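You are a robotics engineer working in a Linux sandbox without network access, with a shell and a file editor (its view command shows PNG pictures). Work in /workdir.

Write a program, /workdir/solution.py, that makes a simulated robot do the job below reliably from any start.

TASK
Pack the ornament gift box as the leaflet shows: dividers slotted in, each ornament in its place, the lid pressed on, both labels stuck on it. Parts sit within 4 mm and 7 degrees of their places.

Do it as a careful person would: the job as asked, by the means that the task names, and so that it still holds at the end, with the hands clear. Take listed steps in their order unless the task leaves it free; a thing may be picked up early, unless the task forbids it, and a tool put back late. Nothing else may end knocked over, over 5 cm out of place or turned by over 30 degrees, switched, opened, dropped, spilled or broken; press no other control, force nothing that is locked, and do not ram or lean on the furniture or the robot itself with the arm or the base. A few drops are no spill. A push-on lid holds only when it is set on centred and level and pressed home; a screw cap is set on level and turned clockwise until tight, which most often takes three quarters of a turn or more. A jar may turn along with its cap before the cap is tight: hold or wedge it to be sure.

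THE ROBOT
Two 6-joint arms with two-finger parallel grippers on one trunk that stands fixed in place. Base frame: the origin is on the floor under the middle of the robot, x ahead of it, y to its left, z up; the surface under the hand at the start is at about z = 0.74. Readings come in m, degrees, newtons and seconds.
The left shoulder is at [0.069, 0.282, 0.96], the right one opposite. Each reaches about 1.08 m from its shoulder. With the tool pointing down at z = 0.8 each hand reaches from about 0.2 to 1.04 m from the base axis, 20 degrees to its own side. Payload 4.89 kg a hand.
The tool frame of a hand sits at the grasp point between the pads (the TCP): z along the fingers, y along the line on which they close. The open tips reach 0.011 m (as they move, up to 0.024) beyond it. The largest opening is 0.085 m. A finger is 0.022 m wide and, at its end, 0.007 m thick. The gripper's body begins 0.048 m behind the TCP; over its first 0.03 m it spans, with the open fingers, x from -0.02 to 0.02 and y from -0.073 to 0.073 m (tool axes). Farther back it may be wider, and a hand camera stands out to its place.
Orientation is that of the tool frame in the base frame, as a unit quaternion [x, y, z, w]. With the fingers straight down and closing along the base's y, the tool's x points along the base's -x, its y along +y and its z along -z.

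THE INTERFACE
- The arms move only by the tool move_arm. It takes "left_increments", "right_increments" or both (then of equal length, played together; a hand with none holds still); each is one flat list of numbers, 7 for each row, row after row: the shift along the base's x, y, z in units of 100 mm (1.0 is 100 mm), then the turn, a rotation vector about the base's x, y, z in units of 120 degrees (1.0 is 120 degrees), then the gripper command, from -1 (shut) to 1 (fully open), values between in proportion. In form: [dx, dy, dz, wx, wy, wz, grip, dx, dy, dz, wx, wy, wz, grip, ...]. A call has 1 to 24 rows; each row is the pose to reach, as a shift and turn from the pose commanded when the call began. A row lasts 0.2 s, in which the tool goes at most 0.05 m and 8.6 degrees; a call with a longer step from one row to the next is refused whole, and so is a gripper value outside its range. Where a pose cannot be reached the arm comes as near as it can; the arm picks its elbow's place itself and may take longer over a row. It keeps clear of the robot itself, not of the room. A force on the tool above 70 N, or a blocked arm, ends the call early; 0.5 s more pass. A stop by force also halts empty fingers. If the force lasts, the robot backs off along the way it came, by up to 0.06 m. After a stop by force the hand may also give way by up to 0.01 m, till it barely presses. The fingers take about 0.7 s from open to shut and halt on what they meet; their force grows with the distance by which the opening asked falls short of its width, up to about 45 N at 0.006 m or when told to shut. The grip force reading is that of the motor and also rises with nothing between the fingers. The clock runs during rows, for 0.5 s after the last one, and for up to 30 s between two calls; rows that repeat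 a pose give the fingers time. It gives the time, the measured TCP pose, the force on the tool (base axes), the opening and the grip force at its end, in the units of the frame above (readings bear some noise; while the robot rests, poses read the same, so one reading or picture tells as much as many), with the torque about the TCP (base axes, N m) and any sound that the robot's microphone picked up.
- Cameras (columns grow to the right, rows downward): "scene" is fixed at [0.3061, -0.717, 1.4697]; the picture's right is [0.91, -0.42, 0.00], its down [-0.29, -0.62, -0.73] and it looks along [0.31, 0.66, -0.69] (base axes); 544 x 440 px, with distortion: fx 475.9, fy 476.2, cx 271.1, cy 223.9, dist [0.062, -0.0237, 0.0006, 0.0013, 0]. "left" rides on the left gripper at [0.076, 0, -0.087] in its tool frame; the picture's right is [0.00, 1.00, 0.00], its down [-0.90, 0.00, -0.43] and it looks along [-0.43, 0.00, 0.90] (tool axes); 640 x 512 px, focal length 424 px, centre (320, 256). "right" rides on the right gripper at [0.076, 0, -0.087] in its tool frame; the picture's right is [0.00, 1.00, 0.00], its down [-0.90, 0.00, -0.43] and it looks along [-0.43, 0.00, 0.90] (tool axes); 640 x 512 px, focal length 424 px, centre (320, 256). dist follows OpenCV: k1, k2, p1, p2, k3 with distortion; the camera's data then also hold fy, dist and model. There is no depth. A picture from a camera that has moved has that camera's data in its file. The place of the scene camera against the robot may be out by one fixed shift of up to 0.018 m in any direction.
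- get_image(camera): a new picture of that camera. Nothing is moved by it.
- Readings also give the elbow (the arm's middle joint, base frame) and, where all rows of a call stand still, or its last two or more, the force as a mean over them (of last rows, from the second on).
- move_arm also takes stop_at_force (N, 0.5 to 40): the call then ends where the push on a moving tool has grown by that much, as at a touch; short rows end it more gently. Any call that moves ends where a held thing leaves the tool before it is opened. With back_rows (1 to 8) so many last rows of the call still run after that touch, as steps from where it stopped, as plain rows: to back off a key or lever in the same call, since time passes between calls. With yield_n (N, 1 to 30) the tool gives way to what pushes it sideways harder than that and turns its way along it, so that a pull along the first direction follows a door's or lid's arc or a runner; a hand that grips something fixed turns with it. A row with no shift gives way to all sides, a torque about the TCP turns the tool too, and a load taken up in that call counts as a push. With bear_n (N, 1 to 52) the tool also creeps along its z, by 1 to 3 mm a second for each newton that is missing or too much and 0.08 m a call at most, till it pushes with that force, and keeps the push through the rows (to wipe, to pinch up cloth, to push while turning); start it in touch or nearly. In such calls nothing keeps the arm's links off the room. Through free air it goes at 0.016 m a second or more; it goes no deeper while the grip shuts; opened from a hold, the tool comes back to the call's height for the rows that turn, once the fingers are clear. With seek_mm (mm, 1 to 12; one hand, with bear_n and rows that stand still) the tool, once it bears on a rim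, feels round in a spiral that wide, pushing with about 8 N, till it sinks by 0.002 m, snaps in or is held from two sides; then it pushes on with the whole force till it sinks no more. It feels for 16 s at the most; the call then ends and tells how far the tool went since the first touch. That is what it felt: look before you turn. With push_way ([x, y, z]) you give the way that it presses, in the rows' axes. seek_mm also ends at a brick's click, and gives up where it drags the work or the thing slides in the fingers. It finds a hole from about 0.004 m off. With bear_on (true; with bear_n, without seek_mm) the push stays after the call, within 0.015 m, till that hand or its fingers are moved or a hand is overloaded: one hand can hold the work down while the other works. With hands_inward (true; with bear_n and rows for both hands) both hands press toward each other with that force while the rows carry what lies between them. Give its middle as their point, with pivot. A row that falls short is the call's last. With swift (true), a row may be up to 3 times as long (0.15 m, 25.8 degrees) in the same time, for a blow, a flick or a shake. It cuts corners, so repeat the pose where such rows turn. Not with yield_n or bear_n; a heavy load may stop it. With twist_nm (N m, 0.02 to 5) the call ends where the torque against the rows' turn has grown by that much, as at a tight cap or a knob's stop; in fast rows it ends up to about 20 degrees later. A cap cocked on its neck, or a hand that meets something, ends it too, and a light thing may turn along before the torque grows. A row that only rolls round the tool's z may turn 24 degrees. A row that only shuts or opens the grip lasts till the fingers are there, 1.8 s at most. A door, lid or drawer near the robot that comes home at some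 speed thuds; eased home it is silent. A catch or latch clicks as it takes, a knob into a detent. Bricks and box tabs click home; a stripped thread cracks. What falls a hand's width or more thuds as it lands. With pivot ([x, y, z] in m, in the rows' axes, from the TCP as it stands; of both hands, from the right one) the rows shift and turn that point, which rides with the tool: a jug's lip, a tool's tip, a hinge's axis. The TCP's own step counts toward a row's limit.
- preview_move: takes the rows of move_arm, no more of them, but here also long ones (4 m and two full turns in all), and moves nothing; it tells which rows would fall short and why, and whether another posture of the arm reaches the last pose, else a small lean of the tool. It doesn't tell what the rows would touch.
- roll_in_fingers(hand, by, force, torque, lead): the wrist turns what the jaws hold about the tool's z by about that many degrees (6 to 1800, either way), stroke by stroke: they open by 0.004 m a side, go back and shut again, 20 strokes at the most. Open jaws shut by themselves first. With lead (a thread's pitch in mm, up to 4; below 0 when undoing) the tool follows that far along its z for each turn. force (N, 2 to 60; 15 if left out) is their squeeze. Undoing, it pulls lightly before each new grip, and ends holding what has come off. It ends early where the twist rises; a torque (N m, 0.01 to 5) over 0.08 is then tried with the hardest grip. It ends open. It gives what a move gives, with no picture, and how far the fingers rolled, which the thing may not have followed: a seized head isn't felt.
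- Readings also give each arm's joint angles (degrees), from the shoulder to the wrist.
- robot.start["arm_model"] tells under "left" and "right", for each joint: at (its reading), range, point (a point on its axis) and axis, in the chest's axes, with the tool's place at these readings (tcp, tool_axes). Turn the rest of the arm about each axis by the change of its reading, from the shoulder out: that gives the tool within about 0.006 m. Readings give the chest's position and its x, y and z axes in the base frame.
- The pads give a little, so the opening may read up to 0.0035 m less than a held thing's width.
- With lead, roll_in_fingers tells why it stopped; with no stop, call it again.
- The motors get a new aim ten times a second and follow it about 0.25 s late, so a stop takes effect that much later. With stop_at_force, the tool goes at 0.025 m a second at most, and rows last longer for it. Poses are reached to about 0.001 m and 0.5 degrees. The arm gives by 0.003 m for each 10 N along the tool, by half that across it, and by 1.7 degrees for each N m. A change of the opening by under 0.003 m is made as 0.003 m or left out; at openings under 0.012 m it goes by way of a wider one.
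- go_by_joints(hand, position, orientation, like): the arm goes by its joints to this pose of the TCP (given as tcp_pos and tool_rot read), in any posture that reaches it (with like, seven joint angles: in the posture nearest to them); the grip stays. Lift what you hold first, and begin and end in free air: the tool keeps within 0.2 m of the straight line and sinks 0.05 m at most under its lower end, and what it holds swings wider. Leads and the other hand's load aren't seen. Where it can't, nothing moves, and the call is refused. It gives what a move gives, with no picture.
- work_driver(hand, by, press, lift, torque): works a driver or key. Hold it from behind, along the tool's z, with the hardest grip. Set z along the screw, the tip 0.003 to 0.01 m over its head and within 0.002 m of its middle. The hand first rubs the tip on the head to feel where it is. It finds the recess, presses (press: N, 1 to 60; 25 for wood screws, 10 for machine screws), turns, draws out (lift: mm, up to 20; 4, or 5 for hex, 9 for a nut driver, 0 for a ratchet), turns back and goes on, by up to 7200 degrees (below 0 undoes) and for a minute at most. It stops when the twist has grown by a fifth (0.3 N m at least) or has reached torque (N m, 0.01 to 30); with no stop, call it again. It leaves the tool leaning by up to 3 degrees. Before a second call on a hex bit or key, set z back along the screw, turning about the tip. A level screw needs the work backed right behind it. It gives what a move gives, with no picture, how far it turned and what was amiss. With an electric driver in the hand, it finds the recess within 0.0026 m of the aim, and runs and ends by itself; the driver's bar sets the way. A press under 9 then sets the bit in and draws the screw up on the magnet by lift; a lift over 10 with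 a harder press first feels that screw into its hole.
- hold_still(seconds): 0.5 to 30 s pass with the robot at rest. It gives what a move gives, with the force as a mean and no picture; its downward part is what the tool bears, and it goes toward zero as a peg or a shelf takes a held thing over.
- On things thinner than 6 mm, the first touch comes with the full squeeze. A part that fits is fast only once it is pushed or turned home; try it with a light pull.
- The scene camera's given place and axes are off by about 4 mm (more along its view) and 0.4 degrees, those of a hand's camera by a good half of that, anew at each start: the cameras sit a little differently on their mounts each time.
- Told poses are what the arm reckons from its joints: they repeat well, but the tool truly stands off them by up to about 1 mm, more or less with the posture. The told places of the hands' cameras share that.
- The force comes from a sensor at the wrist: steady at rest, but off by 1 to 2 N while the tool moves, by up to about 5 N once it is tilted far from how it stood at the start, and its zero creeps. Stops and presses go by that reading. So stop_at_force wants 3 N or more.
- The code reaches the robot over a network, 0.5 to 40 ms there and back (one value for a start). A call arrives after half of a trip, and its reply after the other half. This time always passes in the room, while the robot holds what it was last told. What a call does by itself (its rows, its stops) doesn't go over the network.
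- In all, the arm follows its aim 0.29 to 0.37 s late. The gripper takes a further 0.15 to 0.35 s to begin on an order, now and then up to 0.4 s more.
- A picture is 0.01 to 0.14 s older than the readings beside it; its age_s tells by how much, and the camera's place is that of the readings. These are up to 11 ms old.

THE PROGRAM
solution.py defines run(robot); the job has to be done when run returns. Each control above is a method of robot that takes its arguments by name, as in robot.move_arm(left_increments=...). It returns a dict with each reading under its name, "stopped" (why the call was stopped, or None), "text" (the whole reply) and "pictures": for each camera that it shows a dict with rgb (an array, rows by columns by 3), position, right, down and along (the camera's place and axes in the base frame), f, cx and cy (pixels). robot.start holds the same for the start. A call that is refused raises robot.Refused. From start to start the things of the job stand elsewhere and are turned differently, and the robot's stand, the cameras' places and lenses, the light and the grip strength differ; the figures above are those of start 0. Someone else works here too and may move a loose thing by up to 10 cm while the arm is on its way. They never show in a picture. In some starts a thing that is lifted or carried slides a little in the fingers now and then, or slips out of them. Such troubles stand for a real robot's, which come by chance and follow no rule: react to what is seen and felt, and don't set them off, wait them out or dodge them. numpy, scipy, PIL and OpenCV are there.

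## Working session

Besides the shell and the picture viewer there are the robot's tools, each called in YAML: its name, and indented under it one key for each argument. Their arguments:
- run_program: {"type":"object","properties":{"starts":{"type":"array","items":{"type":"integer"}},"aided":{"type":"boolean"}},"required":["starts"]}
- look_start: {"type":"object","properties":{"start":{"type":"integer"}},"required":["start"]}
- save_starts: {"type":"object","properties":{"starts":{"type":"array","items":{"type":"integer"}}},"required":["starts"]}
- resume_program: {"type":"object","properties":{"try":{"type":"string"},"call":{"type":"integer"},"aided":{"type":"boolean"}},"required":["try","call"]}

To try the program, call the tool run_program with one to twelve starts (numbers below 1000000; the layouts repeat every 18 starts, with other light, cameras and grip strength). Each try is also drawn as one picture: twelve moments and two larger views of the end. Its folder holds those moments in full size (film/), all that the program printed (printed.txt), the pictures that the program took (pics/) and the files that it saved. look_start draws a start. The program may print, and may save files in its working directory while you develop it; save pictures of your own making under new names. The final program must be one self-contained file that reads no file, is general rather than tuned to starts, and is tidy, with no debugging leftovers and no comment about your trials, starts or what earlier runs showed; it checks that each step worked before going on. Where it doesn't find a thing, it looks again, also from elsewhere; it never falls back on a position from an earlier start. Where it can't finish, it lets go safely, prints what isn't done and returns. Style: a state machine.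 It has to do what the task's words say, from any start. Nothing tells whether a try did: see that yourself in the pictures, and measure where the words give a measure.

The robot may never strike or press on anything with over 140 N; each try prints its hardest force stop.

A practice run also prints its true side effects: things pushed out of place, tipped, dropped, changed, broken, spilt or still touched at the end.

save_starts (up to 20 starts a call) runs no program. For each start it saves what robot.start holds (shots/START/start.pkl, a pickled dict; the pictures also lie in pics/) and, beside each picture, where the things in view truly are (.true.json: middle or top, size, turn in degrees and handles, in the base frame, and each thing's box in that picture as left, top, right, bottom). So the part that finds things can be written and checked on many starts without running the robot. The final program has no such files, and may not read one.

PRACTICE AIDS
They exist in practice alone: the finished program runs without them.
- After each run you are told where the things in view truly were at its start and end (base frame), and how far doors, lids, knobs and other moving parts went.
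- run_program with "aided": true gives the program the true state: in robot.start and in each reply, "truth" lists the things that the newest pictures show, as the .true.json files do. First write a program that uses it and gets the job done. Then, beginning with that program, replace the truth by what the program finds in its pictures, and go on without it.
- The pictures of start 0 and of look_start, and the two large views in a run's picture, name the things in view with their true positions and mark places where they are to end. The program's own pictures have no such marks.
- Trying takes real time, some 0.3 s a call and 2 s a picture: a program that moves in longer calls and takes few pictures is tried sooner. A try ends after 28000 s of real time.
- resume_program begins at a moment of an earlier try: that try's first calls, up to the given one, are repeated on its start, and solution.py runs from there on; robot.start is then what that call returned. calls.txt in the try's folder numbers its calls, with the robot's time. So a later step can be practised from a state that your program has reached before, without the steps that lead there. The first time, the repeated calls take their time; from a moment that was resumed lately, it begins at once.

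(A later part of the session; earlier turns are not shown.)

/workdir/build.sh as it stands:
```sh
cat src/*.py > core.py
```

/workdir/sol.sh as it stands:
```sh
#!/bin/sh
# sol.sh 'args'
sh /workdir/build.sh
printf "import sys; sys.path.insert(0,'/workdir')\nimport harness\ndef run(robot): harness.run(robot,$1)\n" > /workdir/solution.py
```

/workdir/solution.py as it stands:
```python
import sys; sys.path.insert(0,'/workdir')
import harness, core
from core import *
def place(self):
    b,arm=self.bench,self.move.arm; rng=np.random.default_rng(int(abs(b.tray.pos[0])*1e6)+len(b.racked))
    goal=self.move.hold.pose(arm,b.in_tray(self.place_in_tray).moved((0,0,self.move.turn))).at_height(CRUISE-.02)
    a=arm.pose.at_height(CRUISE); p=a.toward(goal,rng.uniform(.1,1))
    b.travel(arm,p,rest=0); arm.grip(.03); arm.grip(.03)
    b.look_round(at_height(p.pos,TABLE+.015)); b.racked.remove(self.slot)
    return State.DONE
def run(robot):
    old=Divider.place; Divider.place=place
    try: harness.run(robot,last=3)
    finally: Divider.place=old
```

```bash
cd /workdir && sh sol.sh "" && wc -l src/*.py && ls
```

```text
    85 src/10_geometry.py
    93 src/20_view.py
   166 src/25_outline.py
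   104 src/26_fixtures.py
   180 src/27_ornaments.py
   269 src/30_arm.py
   235 src/40_bench.py
   271 src/50_steps.py
   330 src/55_ornament.py
   307 src/60_lid.py
    56 src/70_run.py
  2096 total
__pycache__
base_lib.py
build.sh
core.py
dev.py
ds.py
ed.py
geo.py
harness.py
lg.py
mont.py
mounts.pkl
mv.py
off.py
pics
runs
shots
sm.py
sol.sh
solution.py
src
start0
t_berry.py
t_cal.py
t_cal2.py
t_cap.py
t_col.py
t_fit.py
t_fix.py
t_hand.py
t_lab.py
t_lid.py
t_m1.py
t_orn.py
t_spot.py
t_tray.py
tmp
tools_m.py
tr.py
viz.py
vr.py
vw.py
vz.py
```

```bash
cd /workdir && cat src/10_geometry.py src/20_view.py src/25_outline.py
```

```text
import itertools
from collections import Counter
from contextlib import suppress
from dataclasses import dataclass, replace
from enum import Enum
from functools import cached_property, lru_cache

import cv2
import numpy as np
from scipy.ndimage import map_coordinates
from scipy.optimize import least_squares
from scipy.spatial.transform import Rotation

MM = 0.001
UP = np.array([0.0, 0.0, 1.0])
TABLE = 0.74
FLOOR = TABLE + 0.004                       # inside of the tray
RIM = TABLE + 0.044
DOWNWARD = np.diag([-1.0, 1.0, -1.0])       # tool axes at yaw 0
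CAMERA_AT = np.array([0.076, 0.0, -0.087])  # in tool axes
CAMERA_ALONG = np.array([-0.431, 0.0, 0.902])


# ------------------------------------------------------------------ geometry

def turn(vector):
    """Rotation matrix of a rotation vector in degrees."""
    return Rotation.from_rotvec(vector, degrees=True).as_matrix()


def spin(yaw):
    return turn([0.0, 0.0, yaw])


def heading(yaw):
    return np.array([np.cos(np.radians(yaw)), np.sin(np.radians(yaw)), 0.0])


def bearing(vector):
    return float(np.degrees(np.arctan2(vector[1], vector[0])))


def wrap(angle, period=360.0):
    return (angle + period / 2) % period - period / 2


def length(vector):
    return float(np.linalg.norm(vector))


def flat(vector):
    return np.array([vector[0], vector[1], 0.0])


def at_height(point, z):
    return np.array([point[0], point[1], z])


@dataclass
class Frame:
    """Where a level thing stands: its origin and its turn about the vertical."""
    pos: np.ndarray
    yaw: float

    def place(self, local):
        return self.pos + np.asarray(local, float) @ spin(self.yaw).T

    def local(self, point):
        return (np.asarray(point) - self.pos) @ spin(self.yaw)

    def moved(self, change):
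        """Changed by (dx, dy, dyaw[, dz]), in millimetres and degrees."""
        dz = change[3] if len(change) > 3 else 0.0
        return Frame(self.pos + MM * np.array([change[0], change[1], dz]), self.yaw + change[2])


def tip_reach(opening):
    """How far the finger tips stand out beyond the TCP."""
    return float(np.interp(opening, [0.0, 0.02, 0.035, 0.05, 0.065, 0.085],
                           [0.024, 0.0238, 0.0227, 0.0207, 0.0176, 0.011]))


def corners(xs, ys, zs):
    return np.array(list(itertools.product(xs, ys, zs)), float)


# ------------------------------------------------------------------ pictures

class View:
    """A picture of a hand camera, with that camera's place."""

    def __init__(self, picture, opening, mount, grey=None):
        self.grey = grey
        self.rgb = picture["rgb"].astype(np.float32)
        self.f = picture["f"]
        self.centre = np.array([picture["cx"], picture["cy"]])
        self.told_pos = np.array(picture["position"], float)
        axes = np.column_stack([picture["right"], picture["down"], picture["along"]])
        self.told_axes = Rotation.from_matrix(axes).as_matrix()
        self.remount(mount)
        self.clear = self._beside_fingers(opening)
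        self.smooth = cv2.GaussianBlur(self.rgb, (0, 0), 0.7)

    def remount(self, mount):
        """Applies the camera's error on its mount: shift (mm) and turn (degrees)."""
        self.pos = self.told_pos + self.told_axes @ mount[:3] * MM
        self.axes = self.told_axes @ turn(mount[3:])

    def _beside_fingers(self, opening):
        tool_to_camera = np.array([[0.0, 1.0, 0.0], [-0.902, 0.0, -0.431], CAMERA_ALONG])
        tip, half = tip_reach(opening), opening / 2
        pad = corners((-0.011, 0.011), (half, half + 0.013), (tip - 0.04, tip))
        links = np.vstack([corners((-0.014, 0.014), (half, half + 0.03), (tip - 0.04,)),
                           corners((-0.02, 0.02), (0.02, 0.07), (-0.07,))])
        hidden = np.zeros(self.rgb.shape[:2], np.uint8)
        for part, side in itertools.product((pad, links), (1, -1)):
            seen = (part * [1, side, 1] - CAMERA_AT) @ tool_to_camera.T
            pixels = self.centre + self.f * seen[:, :2] / seen[:, 2:]
            cv2.fillConvexPoly(hidden, cv2.convexHull(pixels.astype(np.int32)), 1)
        hidden = cv2.dilate(hidden, np.ones((25, 25), np.uint8))
        hidden[:3], hidden[-3:], hidden[:, :3], hidden[:, -3:] = 1, 1, 1, 1
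        return hidden == 0

    def project(self, points):
        seen = (np.asarray(points) - self.pos) @ self.axes
        return self.centre + self.f * seen[..., :2] / np.maximum(seen[..., 2:], 1e-3)

    def rays(self, pixels):
        offsets = (np.asarray(pixels, float) - self.centre) / self.f
        rays = np.concatenate([offsets, np.ones_like(offsets[..., :1])], -1) @ self.axes.T
        return rays / np.linalg.norm(rays, axis=-1, keepdims=True)

    def on_level(self, pixels, z):
        rays = self.rays(pixels)
        return self.pos + rays * (z - self.pos[2]) / np.minimum(rays[..., 2:], -1e-3)

    def lookup(self, image, pixels):
        """Values of the nearest pixels; outside the picture, those of its border."""
        columns = np.clip(np.rint(pixels[..., 0]), 0, image.shape[1] - 1).astype(int)
        rows = np.clip(np.rint(pixels[..., 1]), 0, image.shape[0] - 1).astype(int)
        return image[rows, columns]

    def sees(self, points):
        return self.lookup(self.clear, self.project(points))

    def sample(self, image, pixels):
        pixels = np.asarray(pixels, np.float32)
        grid = pixels.reshape(len(pixels), -1, 2)
        values = cv2.remap(image, grid[..., 0], grid[..., 1], cv2.INTER_LINEAR,
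                           borderMode=cv2.BORDER_REPLICATE)
        return values.reshape(pixels.shape[:-1] + image.shape[2:])

    def scale(self, point):
        """Pixels to a metre at a point."""
        return self.f / ((point - self.pos) @ self.axes[:, 2])

    @cached_property
    def colours(self):
        """Masks of the colours that stand out from both the grey table and kraft card."""
        logs = np.log(self.smooth + 4) - self.grey
        warm, blue = logs[..., 0] - logs[..., 1], logs[..., 2] - logs[..., 1]
        redness, light = warm + 0.8 * blue, logs.max(-1)
        return {"red": redness > 0.55,
                "brown": (redness > 0.11) & (redness <= 0.55) & (blue < -0.1),
                "gold": (redness < -0.15) & (warm > 0.06),
                "green": (redness < -0.13) & (warm <= 0.06) & (light < -0.25),
                "lime": (redness < -0.13) & (warm <= 0.06) & (light > 0.1),
                "olive": (redness < -0.13) & (light <= 0.1),
                "kraft": (np.abs(redness) < 0.11) & (blue < -0.14),
                "silver": (np.abs(warm) < 0.13) & (np.abs(blue) < 0.2)}


def table_grey(views):
    """The logarithm of the bare table's colour, as one camera sees it."""
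    spots = corners(np.arange(0.35, 0.95, 0.005), np.arange(-0.5, 0.55, 0.005), (TABLE,))
    logs = np.vstack([np.log(v.lookup(v.smooth, v.project(spots[v.sees(spots)])) + 4) for v in views])
    coolness = logs[:, 2] - logs[:, 0]
    return np.median(logs[np.abs(coolness - np.percentile(coolness, 85)) < 0.08], 0)

# ------------------------------------------------------------------ fitting outlines

WARMER = np.array([1.0, 0.0, -1.0])
LIGHTER = np.array([0.33, 0.34, 0.33])
REDDER = np.array([1.0, 0.0, 0.0])


@dataclass
class Edge:
    """A straight edge. Seen from above, its left side exceeds its right side in `cue`.
    With `facing`, it shows only to a camera that stands on that side of it."""
    start: tuple
    end: tuple
    cue: np.ndarray
    facing: tuple = (0.0, 0.0, 0.0)


class Outline:
    """The edges of a thing, as points along them in the thing's own frame."""

    def __init__(self, edges, spacing=0.005):
        rows = []
        for edge in edges:
            start, run = np.array(edge.start, float), np.subtract(edge.end, edge.start)
            count = max(2, int(length(run) / spacing))
            rows += [np.r_[start + run * (k + 0.5) / count, run / length(run), edge.cue, edge.facing]
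                     for k in range(count)]
        self.points, self.tangents, self.cues, self.facing = np.hsplit(np.array(rows), 4)

    def in_view(self, view, spots, yaw):
        """For the thing at each spot: pixels, leftward normals and what can be seen."""
        axes = spin(yaw).T
        points = np.asarray(spots)[..., None, :] + self.points @ axes
        pixels = view.project(points)
        along = view.project(points + MM * self.tangents @ axes) - pixels
        along /= np.linalg.norm(along, axis=-1, keepdims=True) + 1e-9
        shown = ((view.pos - points) * (self.facing @ axes)).sum(-1) >= 0
        return pixels, along[..., ::-1] * [1, -1], shown, shown & view.lookup(view.clear, pixels)

    def contrast(self, colours_at, width, scale):
        """How plainly the edges show, given the colours at a distance in pixels across them."""
        left, right = colours_at(width), colours_at(-width)
        return ((left - right) * self.cues).sum(-1) / (20 + (left + right).mean(-1) / 2)


class Lines(Outline):
    """An outline of thin light lines, as on clear plastic."""

    def contrast(self, colours_at, width, scale):
        middle, left, right = (colours_at(k * max(2.0, 0.0016 * scale)).mean(-1) for k in (0, 1, -1))
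        return 3 * (middle - np.maximum(left, right)) / (20 + middle)


def sides(half_x, half_y, z, middle=(0.0, 0.0)):
    """Start, end and outward direction of a level rectangle's sides, anticlockwise."""
    ring = np.array([(-1, -1), (1, -1), (1, 1), (-1, 1), (-1, -1)]) * [half_x, half_y] + middle
    outward = np.array([(0, -1, 0), (1, 0, 0), (0, 1, 0), (-1, 0, 0)], float)
    return [((*a, z), (*b, z), out) for a, b, out in zip(ring, ring[1:], outward)]


def span(half, step):
    count = int(round(half / step))
    return np.arange(-count, count + 1) * step


def search_outline(views, outline, spots, yaws, step, handicap=0.0):
    """The score and frame, out of these spots and yaws, at which the outline shows best."""
    best = (-np.inf, None)
    for yaw in yaws:
        total, weight = 0.0, 0.0
        for view in views:
            pixels, normals, shown, seen = outline.in_view(view, spots, yaw)
            scale = view.f / length(spots.mean(0) - view.pos)
            contrast = outline.contrast(lambda k: view.sample(view.smooth, pixels + k * normals),
                                        max(1.5, step * scale), scale)
            total = total + (contrast / (np.abs(contrast) + 0.15) * seen).sum(1)
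            weight = weight + 0.3 * shown.sum(1) + 0.7 * seen.sum(1)
        score = total / np.maximum(weight, 1) - handicap
        if score.max() > best[0]:
            best = (float(score.max()), Frame(spots[score.argmax()], float(yaw)))
    return best


def home_in(views, outline, frame, reach, yaw_reach, finest=0.0006):
    """Searches round a frame in ever finer steps. Where the pictures leave it open, the frame stays."""
    radius = np.linalg.norm(outline.points[:, :2], axis=1).max()
    start, pull = frame.pos, 0.04 / reach
    while True:
        step = max(reach / 6, finest)
        yaw_step = np.degrees(step / radius)
        spots = frame.pos + corners(span(reach, step), span(reach, step), (0.0,))
        score, frame = search_outline(views, outline, spots, frame.yaw + span(yaw_reach, yaw_step), step,
                                      pull * np.linalg.norm(spots - start, axis=1))
        if step <= finest:
            return score, frame
        reach, yaw_reach = 2 * step, min(2 * yaw_step, yaw_reach)


def measure_edges(view, outline, frame, window=2.5):
    """The nearest edge at each point of an outline: indices, pixels and normals."""
    pixels, normals, _, seen = outline.in_view(view, frame.pos, frame.yaw)
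    steps = span(window, 0.25)
    grid = (pixels[:, None] + steps[:, None, None, None] * normals[:, None]
            + span(3, 1)[:, None] * (normals[:, None, ::-1] * [1, -1]))
    contrast = outline.contrast(lambda k: view.sample(view.smooth, grid + k * normals[:, None]).mean(2),
                                0.75, view.scale(frame.pos))
    peak = contrast.argmax(0)
    inner = np.clip(peak, 1, len(steps) - 2)
    before, top, after = (contrast[inner + k, np.arange(len(peak))] for k in (-1, 0, 1))
    offset = steps[inner] + 0.125 * (after - before) / (2 * top - before - after + 1e-6)
    good = seen & (peak == inner) & (top > 0.04)
    return np.flatnonzero(good), (pixels + offset[:, None] * normals)[good], normals[good]


def misfit(view, outline, frame, measured):
    index, pixels, normals = measured
    return ((view.project(frame.place(outline.points[index])) - pixels) * normals).sum(1)


def fit_outline(views, outline, frame, free_height=False, both_ways=False):
    """Fits a frame to the edges near it: the share of the outline that agrees, and the frame.
    With `both_ways` it is the share of the lengthwise edges or of the others, whichever is less."""
    stiffness = np.array([0.05, 0.05, 0.05, 0.3 if free_height else 100.0])
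    for _ in range(2):
        found = [measure_edges(view, outline, frame) for view in views]

        def errors(change):
            parts = [misfit(v, outline, frame.moved(change), m) for v, m in zip(views, found)]
            return np.concatenate(parts + [stiffness * change])

        result = least_squares(errors, np.zeros(4), loss="soft_l1", f_scale=0.3)
        frame = frame.moved(result.x)
    shown, seen = np.sum([outline.in_view(view, frame.pos, frame.yaw)[2:] for view in views], 0)
    agreeing = np.concatenate([index for index, _, _ in found])[np.abs(result.fun[:-4]) < 0.8]
    lengthwise = np.abs(outline.tangents[:, 0]) > 0.5
    groups = (lengthwise, ~lengthwise) if both_ways else (lengthwise | ~lengthwise,)
    return min(group[agreeing].sum() / max(seen[group].sum(), shown[group].sum() / 2 / len(groups), 1)
               for group in groups), frame


def fit_at_any_depth(view, outline, frame):
    """The frame in which a camera that is not yet calibrated sees an outline."""
    ray = (frame.pos - view.pos) / length(frame.pos - view.pos)
    tries = [home_in([view], outline, Frame(frame.pos + depth * ray, frame.yaw), 0.012, 3.0, 0.001)
             for depth in span(0.015, 0.003)]
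    return fit_outline([view], outline, max(tries, key=lambda t: t[0])[1], free_height=True)


def calibrate(views, outline, frames):
    """A camera's error on its mount, from views of one thing and its rough frame in each."""
    frame, mount = Frame(at_height(frames[0].pos, RIM), frames[0].yaw), np.zeros(6)
    for _ in range(3):
        found = [measure_edges(v, outline, f) for v, f in zip(views, frames)]

        def errors(x):
            for view in views:
                view.remount(x[:6])
            parts = [misfit(v, outline, frame.moved(x[6:]), m) for v, m in zip(views, found)]
            return np.concatenate(parts + [np.repeat(x[:6] / [6, 6, 15, 0.6, 0.6, 0.6], 16)])

        result = least_squares(errors, np.r_[mount, 0, 0, 0], loss="soft_l1", f_scale=0.3)
        mount, frame = result.x[:6], frame.moved(result.x[6:])
        errors(np.r_[mount, 0, 0, 0])
        frames = [frame] * len(views)
    return mount, frame, float(np.median(np.abs(result.fun[:-96])))
```

```bash
cd /workdir && cat src/26_fixtures.py src/27_ornaments.py
```

```text
# ------------------------------------------------------------------ seeing the larger things

DIVIDER_TOP = TABLE + 0.042                 # as it stands in the rack
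DIVIDER_HEIGHT = 0.036
LID_TOP = TABLE + 0.030                     # as it lies on the table
DISPENSER_TOP = TABLE + 0.040
LEAFLET_RISE = np.array([0.164, 0.0, 0.266])
RACK = [(0.108, -0.034), (0.078, 0.0), (0.078, 0.034)]   # half length and place of each divider


def divider_edges(half, y=0.0):
    edges = [Edge(a, b, REDDER) for a, b, _ in sides(half, 0.0015, 0.0, (0.0, y))]
    for side in (1, -1):
        face = [(side * x, y - side * 0.0015, z) for x, z in (
            (-half, 0), (-half, -DIVIDER_HEIGHT), (-0.06, -DIVIDER_HEIGHT),
            (0.06, -DIVIDER_HEIGHT), (half, -DIVIDER_HEIGHT), (half, 0))]
        edges += [Edge(face[k], face[k + 1], WARMER, (0, -side, 0)) for k in (0, 1, 3, 4)]
    return edges


def rack_outline(slots):
    """The rack with these dividers in it, as it stands out from the table."""
    edges = [Edge(a, b, WARMER) for a, b, _ in sides(0.053, 0.044, -0.032)]
    for half, y in slots:
        edges += divider_edges(half, y)[4:]
        for first, last in ((-half, -0.06), (0.06, half)):
            edges += [Edge((first, y - 0.0015, 0), (last, y - 0.0015, 0), WARMER, (0, 1, 0)),
                      Edge((last, y + 0.0015, 0), (first, y + 0.0015, 0), WARMER, (0, -1, 0))]
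    return Outline(edges, 0.011)


TRAY_SHAPE = ([Edge(a, b, WARMER, -out) for a, b, out in sides(0.112, 0.082, 0.0)]
              + [Edge(a, b, WARMER, out) for a, b, out in sides(0.112, 0.082, TABLE - RIM)])
TRAY_ROUGH = Outline(TRAY_SHAPE, 0.016)
TRAY_FINE = Outline(TRAY_SHAPE[:4]
                    + [Edge(a, b, LIGHTER, out) for a, b, out in sides(0.112, 0.082, 0.0)]
                    + [Edge(a, b, -LIGHTER, -out) for a, b, out in sides(0.109, 0.079, 0.0)])
LID = Lines([Edge(a, b, LIGHTER) for a, b, _ in sides(0.1133, 0.0833, 0.0)])
DISPENSER = Outline([Edge(a, b, np.array([0.0, 1.0, -1.0])) for a, b, _ in sides(0.0255, 0.0595, 0.0)], 0.004)
LEAFLET = Outline([Edge((0, 0.21, 0), (0, -0.21, 0), LIGHTER),
                   Edge((0, -0.21, 0), LEAFLET_RISE * 0.7 + (0, -0.21, 0), LIGHTER),
                   Edge(LEAFLET_RISE * 0.7 + (0, 0.21, 0), (0, 0.21, 0), LIGHTER)], 0.015)
TABLE_END = Outline([Edge((0.42, 0, 0), (0.95, 0, 0), WARMER)], 0.01)


def scan(views, outline, spots, yaws, step):
    """Searches coarsely for an outline, and then finely: its score and frame."""
    _, frame = search_outline(views, outline, spots, yaws, step)
    return home_in(views, outline, frame, 1.5 * step, yaws[1] - yaws[0] if len(yaws) > 1 else 0.0, 0.001)


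def on_kraft(views, spots):
    """Those of the spots at which some view shows kraft card."""
    masks = [cv2.blur(view.colours["kraft"].astype(np.float32), (15, 15)) > 0.3 for view in views]
    return spots[np.any([v.lookup(m & v.clear, v.project(spots)) for v, m in zip(views, masks)], 0)]


def find_tray(views):
    spots = on_kraft(views, corners(np.arange(0.3, 0.9, 0.01), np.arange(-0.3, 0.3, 0.01), (RIM,)))
    return scan(views, TRAY_ROUGH, spots, np.arange(0, 180, 5), 0.01) if len(spots) else (0.0, None)


def find_rack(views, slots, tray):
    spots = on_kraft(views, corners(np.arange(0.45, 1.1, 0.007), np.arange(-0.3, 0.3, 0.007), (TABLE + 0.015,)))
    spots = spots[(np.abs(tray.local(spots))[:, :2] > (0.14, 0.11)).any(1)] + (DIVIDER_TOP - TABLE - 0.015) * UP
    return scan(views, rack_outline(slots), spots, np.arange(-170, 0, 6), 0.007) if len(spots) else (0.0, None)


def find_leaflet(views):
    spots = corners(np.arange(0.65, 1.15, 0.008), np.arange(-0.25, 0.25, 0.008), (TABLE,))
    return scan(views, LEAFLET, spots, span(6, 3), 0.008)


def find_left_wall(views):
    """The y of the wall at the table's left end, from the table's free right end."""
    spots = corners((0.0,), np.arange(-0.75, -0.45, 0.003), (TABLE,))
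    return search_outline(views, TABLE_END, spots, [0.0], 0.003)[1].pos[1] + 1.255


def find_dispenser(views):
    """The dispenser's score and frame; the labels stand out over its -x side."""
    patches = []
    for view in views:
        mask = cv2.morphologyEx((view.colours["lime"] & view.clear).astype(np.uint8), cv2.MORPH_OPEN, disc(5))
        _, labels, stats, _ = cv2.connectedComponentsWithStats(mask)
        for k in np.flatnonzero(stats[1:, cv2.CC_STAT_AREA] > 300) + 1:
            patches.append(view.on_level(np.argwhere(labels == k)[:, ::-1], DISPENSER_TOP))
    best = (0.0, None)
    for points in patches:
        (x, y), (width, depth), yaw = cv2.minAreaRect((points[:, :2] / MM).astype(np.float32))
        frame = Frame(np.array([x * MM, y * MM, DISPENSER_TOP]), yaw + 90 * (width > depth))
        score, frame = home_in(views, DISPENSER, frame, 0.01, 6.0)
        if score > best[0]:
            best = (score, Frame(frame.pos, wrap(frame.yaw + 180 * (frame.local(points.mean(0))[0] < 0))))
    return best


def fit_lid(view, bow, z):
    """The lid under a bow, its top at that height: the share of its outline that agrees, and its frame."""
    spots = at_height(bow, z) + corners(span(0.004, 0.001), span(0.004, 0.001), (0.0,))
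    _, frame = search_outline([view], LID, spots, span(90, 0.5), 0.001)
    return fit_outline([view], LID, home_in([view], LID, frame, 0.002, 1.0)[1])


# ------------------------------------------------------------------ seeing ornaments

@dataclass
class Shape:
    """An ornament as a body of revolution about its own x, lying on its side."""
    colour: str
    profile: list          # (place along x, radius) in millimetres
    rest: float            # height of its middle over what it lies on
    rough: bool = None     # tells it from the other round thing of its colour
    gaps: float = 0.0      # size of the gaps between its coloured parts

    @cached_property
    def points(self):
        angles = np.radians(np.arange(0, 360, 10))
        return MM * np.array([(s, r * np.cos(a), r * np.sin(a)) for s, r in self.profile for a in angles])

    @property
    def half(self):
        return self.points.max(0)


def ball(radius):
    return [(radius * np.cos(a), radius * np.sin(a)) for a in np.radians(np.arange(0, 181, 10))]


SHAPES = {
    "red": Shape("red", ball(17.5), 0.0175, False),
    "gold": Shape("gold", ball(17.5), 0.0175, False),
    "yarn": Shape("red", ball(16.5), 0.016, True),
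    "cone": Shape("gold", [(-19.5, 6), (-14.5, 13), (-6.5, 15.5), (1.5, 14), (10.5, 9), (17.5, 2)], 0.0148, True, 0.008),
    "cinnamon": Shape("brown", [(-50, 13), (50, 13)], 0.012, gaps=0.011),
    "sprig": Shape("green", [(-48, 5), (-36, 12), (0, 14), (28, 13), (40, 5)], 0.014, gaps=0.007),
    "bow": Shape("red", ball(22.5), 0.04, True, 0.006),
}
BERRIES = MM * np.array([(-19.3, 3.4, 11), (-1.5, 4.2, 11), (5.1, -7.3, 11), (17.8, 3.2, 11), (24.3, 3.5, 11)])
BAUBLES = ("red", "gold")
BALLS = BAUBLES + ("yarn",)


@dataclass(eq=False)
class Thing:
    kind: str
    frame: Frame
    blur: float = 1.0      # the less, the better it was seen

    def extent(self):
        """Points round its outline."""
        half = SHAPES[self.kind].half
        return self.frame.place(corners((-half[0], 0, half[0]), (-half[1], half[1]), (0.0,)))


def disc(size):
    return cv2.getStructuringElement(cv2.MORPH_ELLIPSE, (int(size) | 1,) * 2)


def solid(view, shape, point):
    """The mask of a shape's colour, with its gaps filled as is right for a thing at that point."""
    mask = view.colours[shape.colour].astype(np.uint8)
    if shape.colour == "brown":
        mask = cv2.morphologyEx(mask, cv2.MORPH_OPEN, disc(0.003 * view.scale(point)))
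    return cv2.morphologyEx(mask, cv2.MORPH_CLOSE, disc(max(shape.gaps, 0.002) * view.scale(point)))


def is_rough(view, point):
    """Whether a round thing shows dark gaps all over."""
    offsets = 0.011 * view.scale(point) * np.dstack(np.meshgrid(*[span(1, 0.05)] * 2))
    patch = cv2.GaussianBlur(np.log(view.sample(view.rgb[..., 0], view.project(point) + offsets) + 10), (0, 0), 1)
    return np.median(cv2.morphologyEx(patch, cv2.MORPH_BLACKHAT, disc(9))) > 0.01


def stencil(shape, yaw, cell):
    """A kernel that gives the share of a shape that is coloured, less half that of its surround."""
    offsets = span(shape.half[0] + 0.012, cell)
    local = np.dstack([*np.meshgrid(offsets, offsets, indexing="ij"), np.zeros((len(offsets),) * 2)]) @ spin(yaw)
    places, radii = MM * np.array(sorted(shape.profile)).T
    inside = np.abs(local[..., 1]) < np.interp(local[..., 0], places, radii, left=-1, right=-1) - MM
    margin, around = (cv2.dilate(inside.astype(np.uint8), disc(2 * w / cell)) > 0 for w in (0.005, 0.01))
    around &= ~margin
    return (inside / inside.sum() - 0.5 * around / around.sum()).astype(np.float32)


def spot_ornaments(view, level=TABLE + 0.017, cell=0.002):
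    """All that looks like an ornament in a picture, the plainest first."""
    rows, columns = view.clear.shape
    covered = view.on_level(corners((0, columns), (0, rows), (0,))[:, :2], level)
    low, high = np.maximum(covered.min(0)[:2], (0.15, -0.75)), np.minimum(covered.max(0)[:2], (1.3, 0.8))
    xs, ys = np.arange(low[0], high[0], cell), np.arange(low[1], high[1], cell)
    grid = np.dstack([*np.meshgrid(xs, ys, indexing="ij"), np.full((len(xs), len(ys)), level)])
    pixels = view.project(grid)
    seen, found = view.lookup(view.clear, pixels), []
    for kind, shape in SHAPES.items():
        mask = solid(view, shape, view.on_level(view.centre, level)).astype(np.float32)
        plan = view.sample(mask, pixels) * seen
        yaws = np.arange(0, 180, 7.5) if shape.half[0] > 0.03 else [0.0]
        scores = np.array([cv2.filter2D(plan, -1, stencil(shape, yaw, cell)) for yaw in yaws])
        best = scores.max(0)
        for i, j in np.argwhere((best > 0.5) & (best == cv2.dilate(best, disc(0.02 / cell)))):
            if shape.rough is None or shape.rough == is_rough(view, grid[i, j]):
                found.append((best[i, j], Thing(kind, Frame(grid[i, j], float(yaws[scores[:, i, j].argmax()])))))
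    things = []
    for score, thing in sorted(found, key=lambda f: -f[0]):
        if all((np.abs(t.frame.local(thing.frame.pos)) > SHAPES[t.kind].half + 0.006).any() for t in things):
            thing.blur = length(view.pos - thing.frame.pos) + (not view.sees(thing.extent()).all())
            things.append(thing)
    return things


def depth_outside(mask):
    """For each pixel, how far it lies outside the mask; negative inside."""
    outside, inside = (cv2.distanceTransform(m, cv2.DIST_L2, cv2.DIST_MASK_PRECISE) for m in (1 - mask, mask))
    return cv2.GaussianBlur(np.where(mask > 0, 0.5 - inside, outside - 0.5), (0, 0), 1)


def silhouette(view, points, count=90):
    """Points at even steps along the outline that a convex body shows."""
    pixels = view.project(points)
    ring = cv2.convexHull(pixels.astype(np.float32), returnPoints=False)[:, 0]
    ring = np.r_[ring, ring[0]]
    run = np.r_[0, np.cumsum(np.linalg.norm(np.diff(pixels[ring], axis=0), axis=1))]
    steps = np.linspace(0, run[-1], count, endpoint=False)
    return np.column_stack([np.interp(steps, run, values) for values in points[ring].T])


def fit_ornament(views, kind, frame, yaw_play=50.0, z_play=1.0):
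    """Fits an ornament's silhouette: the share of it that agrees, and its frame.
    The plays tell by how many degrees and millimetres the given frame may be out."""
    shape, start, change = SHAPES[kind], frame, np.zeros(5)
    maps = [depth_outside(solid(view, shape, frame.pos)) / (MM * view.scale(frame.pos)) for view in views]
    stiffness = np.repeat([0.02, 0.02, 1 / yaw_play, 1 / z_play, 2.0], 8) / 8 ** 0.5
    for loss, scale in (("soft_l1", 2.0), ("soft_l1", 1.0), ("cauchy", 1.0), ("cauchy", 1.0)):
        rims = [silhouette(view, frame.place(shape.points)) for view in views]
        rims = [frame.local(rim[view.sees(rim)]) for view, rim in zip(views, rims)]

        def errors(x):
            parts = [map_coordinates(m, v.project(start.moved(x[:4]).place(rim)).T[::-1], order=1, mode="nearest") - x[4]
                     for v, m, rim in zip(views, maps, rims)]
            return np.concatenate(parts + [stiffness * np.repeat(x, 8)])

        result = least_squares(errors, change, loss=loss, f_scale=scale, ftol=1e-3)
        change, frame = result.x, start.moved(result.x[:4])
    misses = np.abs(result.fun[:-len(stiffness)])
    core = frame.place(0.6 * shape.points)
    filled = np.mean(np.concatenate([v.lookup(m, v.project(core[v.sees(core)])) < 0 for v, m in zip(views, maps)] + [[0]]))
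    return filled * (misses < 1 + shape.gaps / 0.005).sum() / max(len(misses), 30), frame


def match_berries(views, frame):
    """The share of a sprig's berries that show where they should, and the frame in which they do."""
    maps = [cv2.GaussianBlur(v.colours["red"].astype(np.float32), (0, 0), 0.0015 * v.scale(frame.pos)) for v in views]
    best = (0.0, frame)
    for reach, step, yaws in ((0.012, 0.0015, np.r_[span(12, 3), 180 + span(12, 3)]), (0.002, 0.0005, span(3, 0.5))):
        heights = span(reach / 3, step) if len(views) > 1 else (0.0,)
        spots = best[1].pos + corners(span(reach, step), span(reach, step), heights)
        for yaw in best[1].yaw + yaws:
            berries = spots[:, None] + BERRIES @ spin(yaw).T
            score = np.mean([v.sample(m, v.project(berries)).mean(1) for v, m in zip(views, maps)], 0)
            if score.max() > best[0]:
                best = (float(score.max()), Frame(spots[score.argmax()], float(yaw)))
    return best


def find_cap(views, kind, centre):
    """The direction from a bauble's middle to its cap; None if no view shows the cap."""
    heights = np.linspace(-1, 1, 3000)
    angles = np.arange(len(heights)) * np.pi * (3 - 5 ** 0.5)
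    ways = np.column_stack([np.sqrt(1 - heights ** 2) * wave(angles) for wave in (np.cos, np.sin)] + [heights])
    best = (0.55, None)
    for view in views:
        shown = ways[ways @ (view.pos - centre) > 0.45 * length(view.pos - centre)]
        bare = view.colours["silver"] & ~view.colours[SHAPES[kind].colour]
        spot = disc(0.0085 * view.scale(centre)).astype(np.float32)
        shares = cv2.filter2D(bare.astype(np.float32), -1, spot / spot.sum())
        score = view.lookup(shares, view.project(centre + 0.019 * shown))
        score *= view.lookup(bare, view.project(centre + 0.0175 * shown))
        if score.max() > best[0]:
            way = shown[score > score.max() - 0.05].mean(0)
            best = (float(score.max()), way / length(way))
    return best[1]
```

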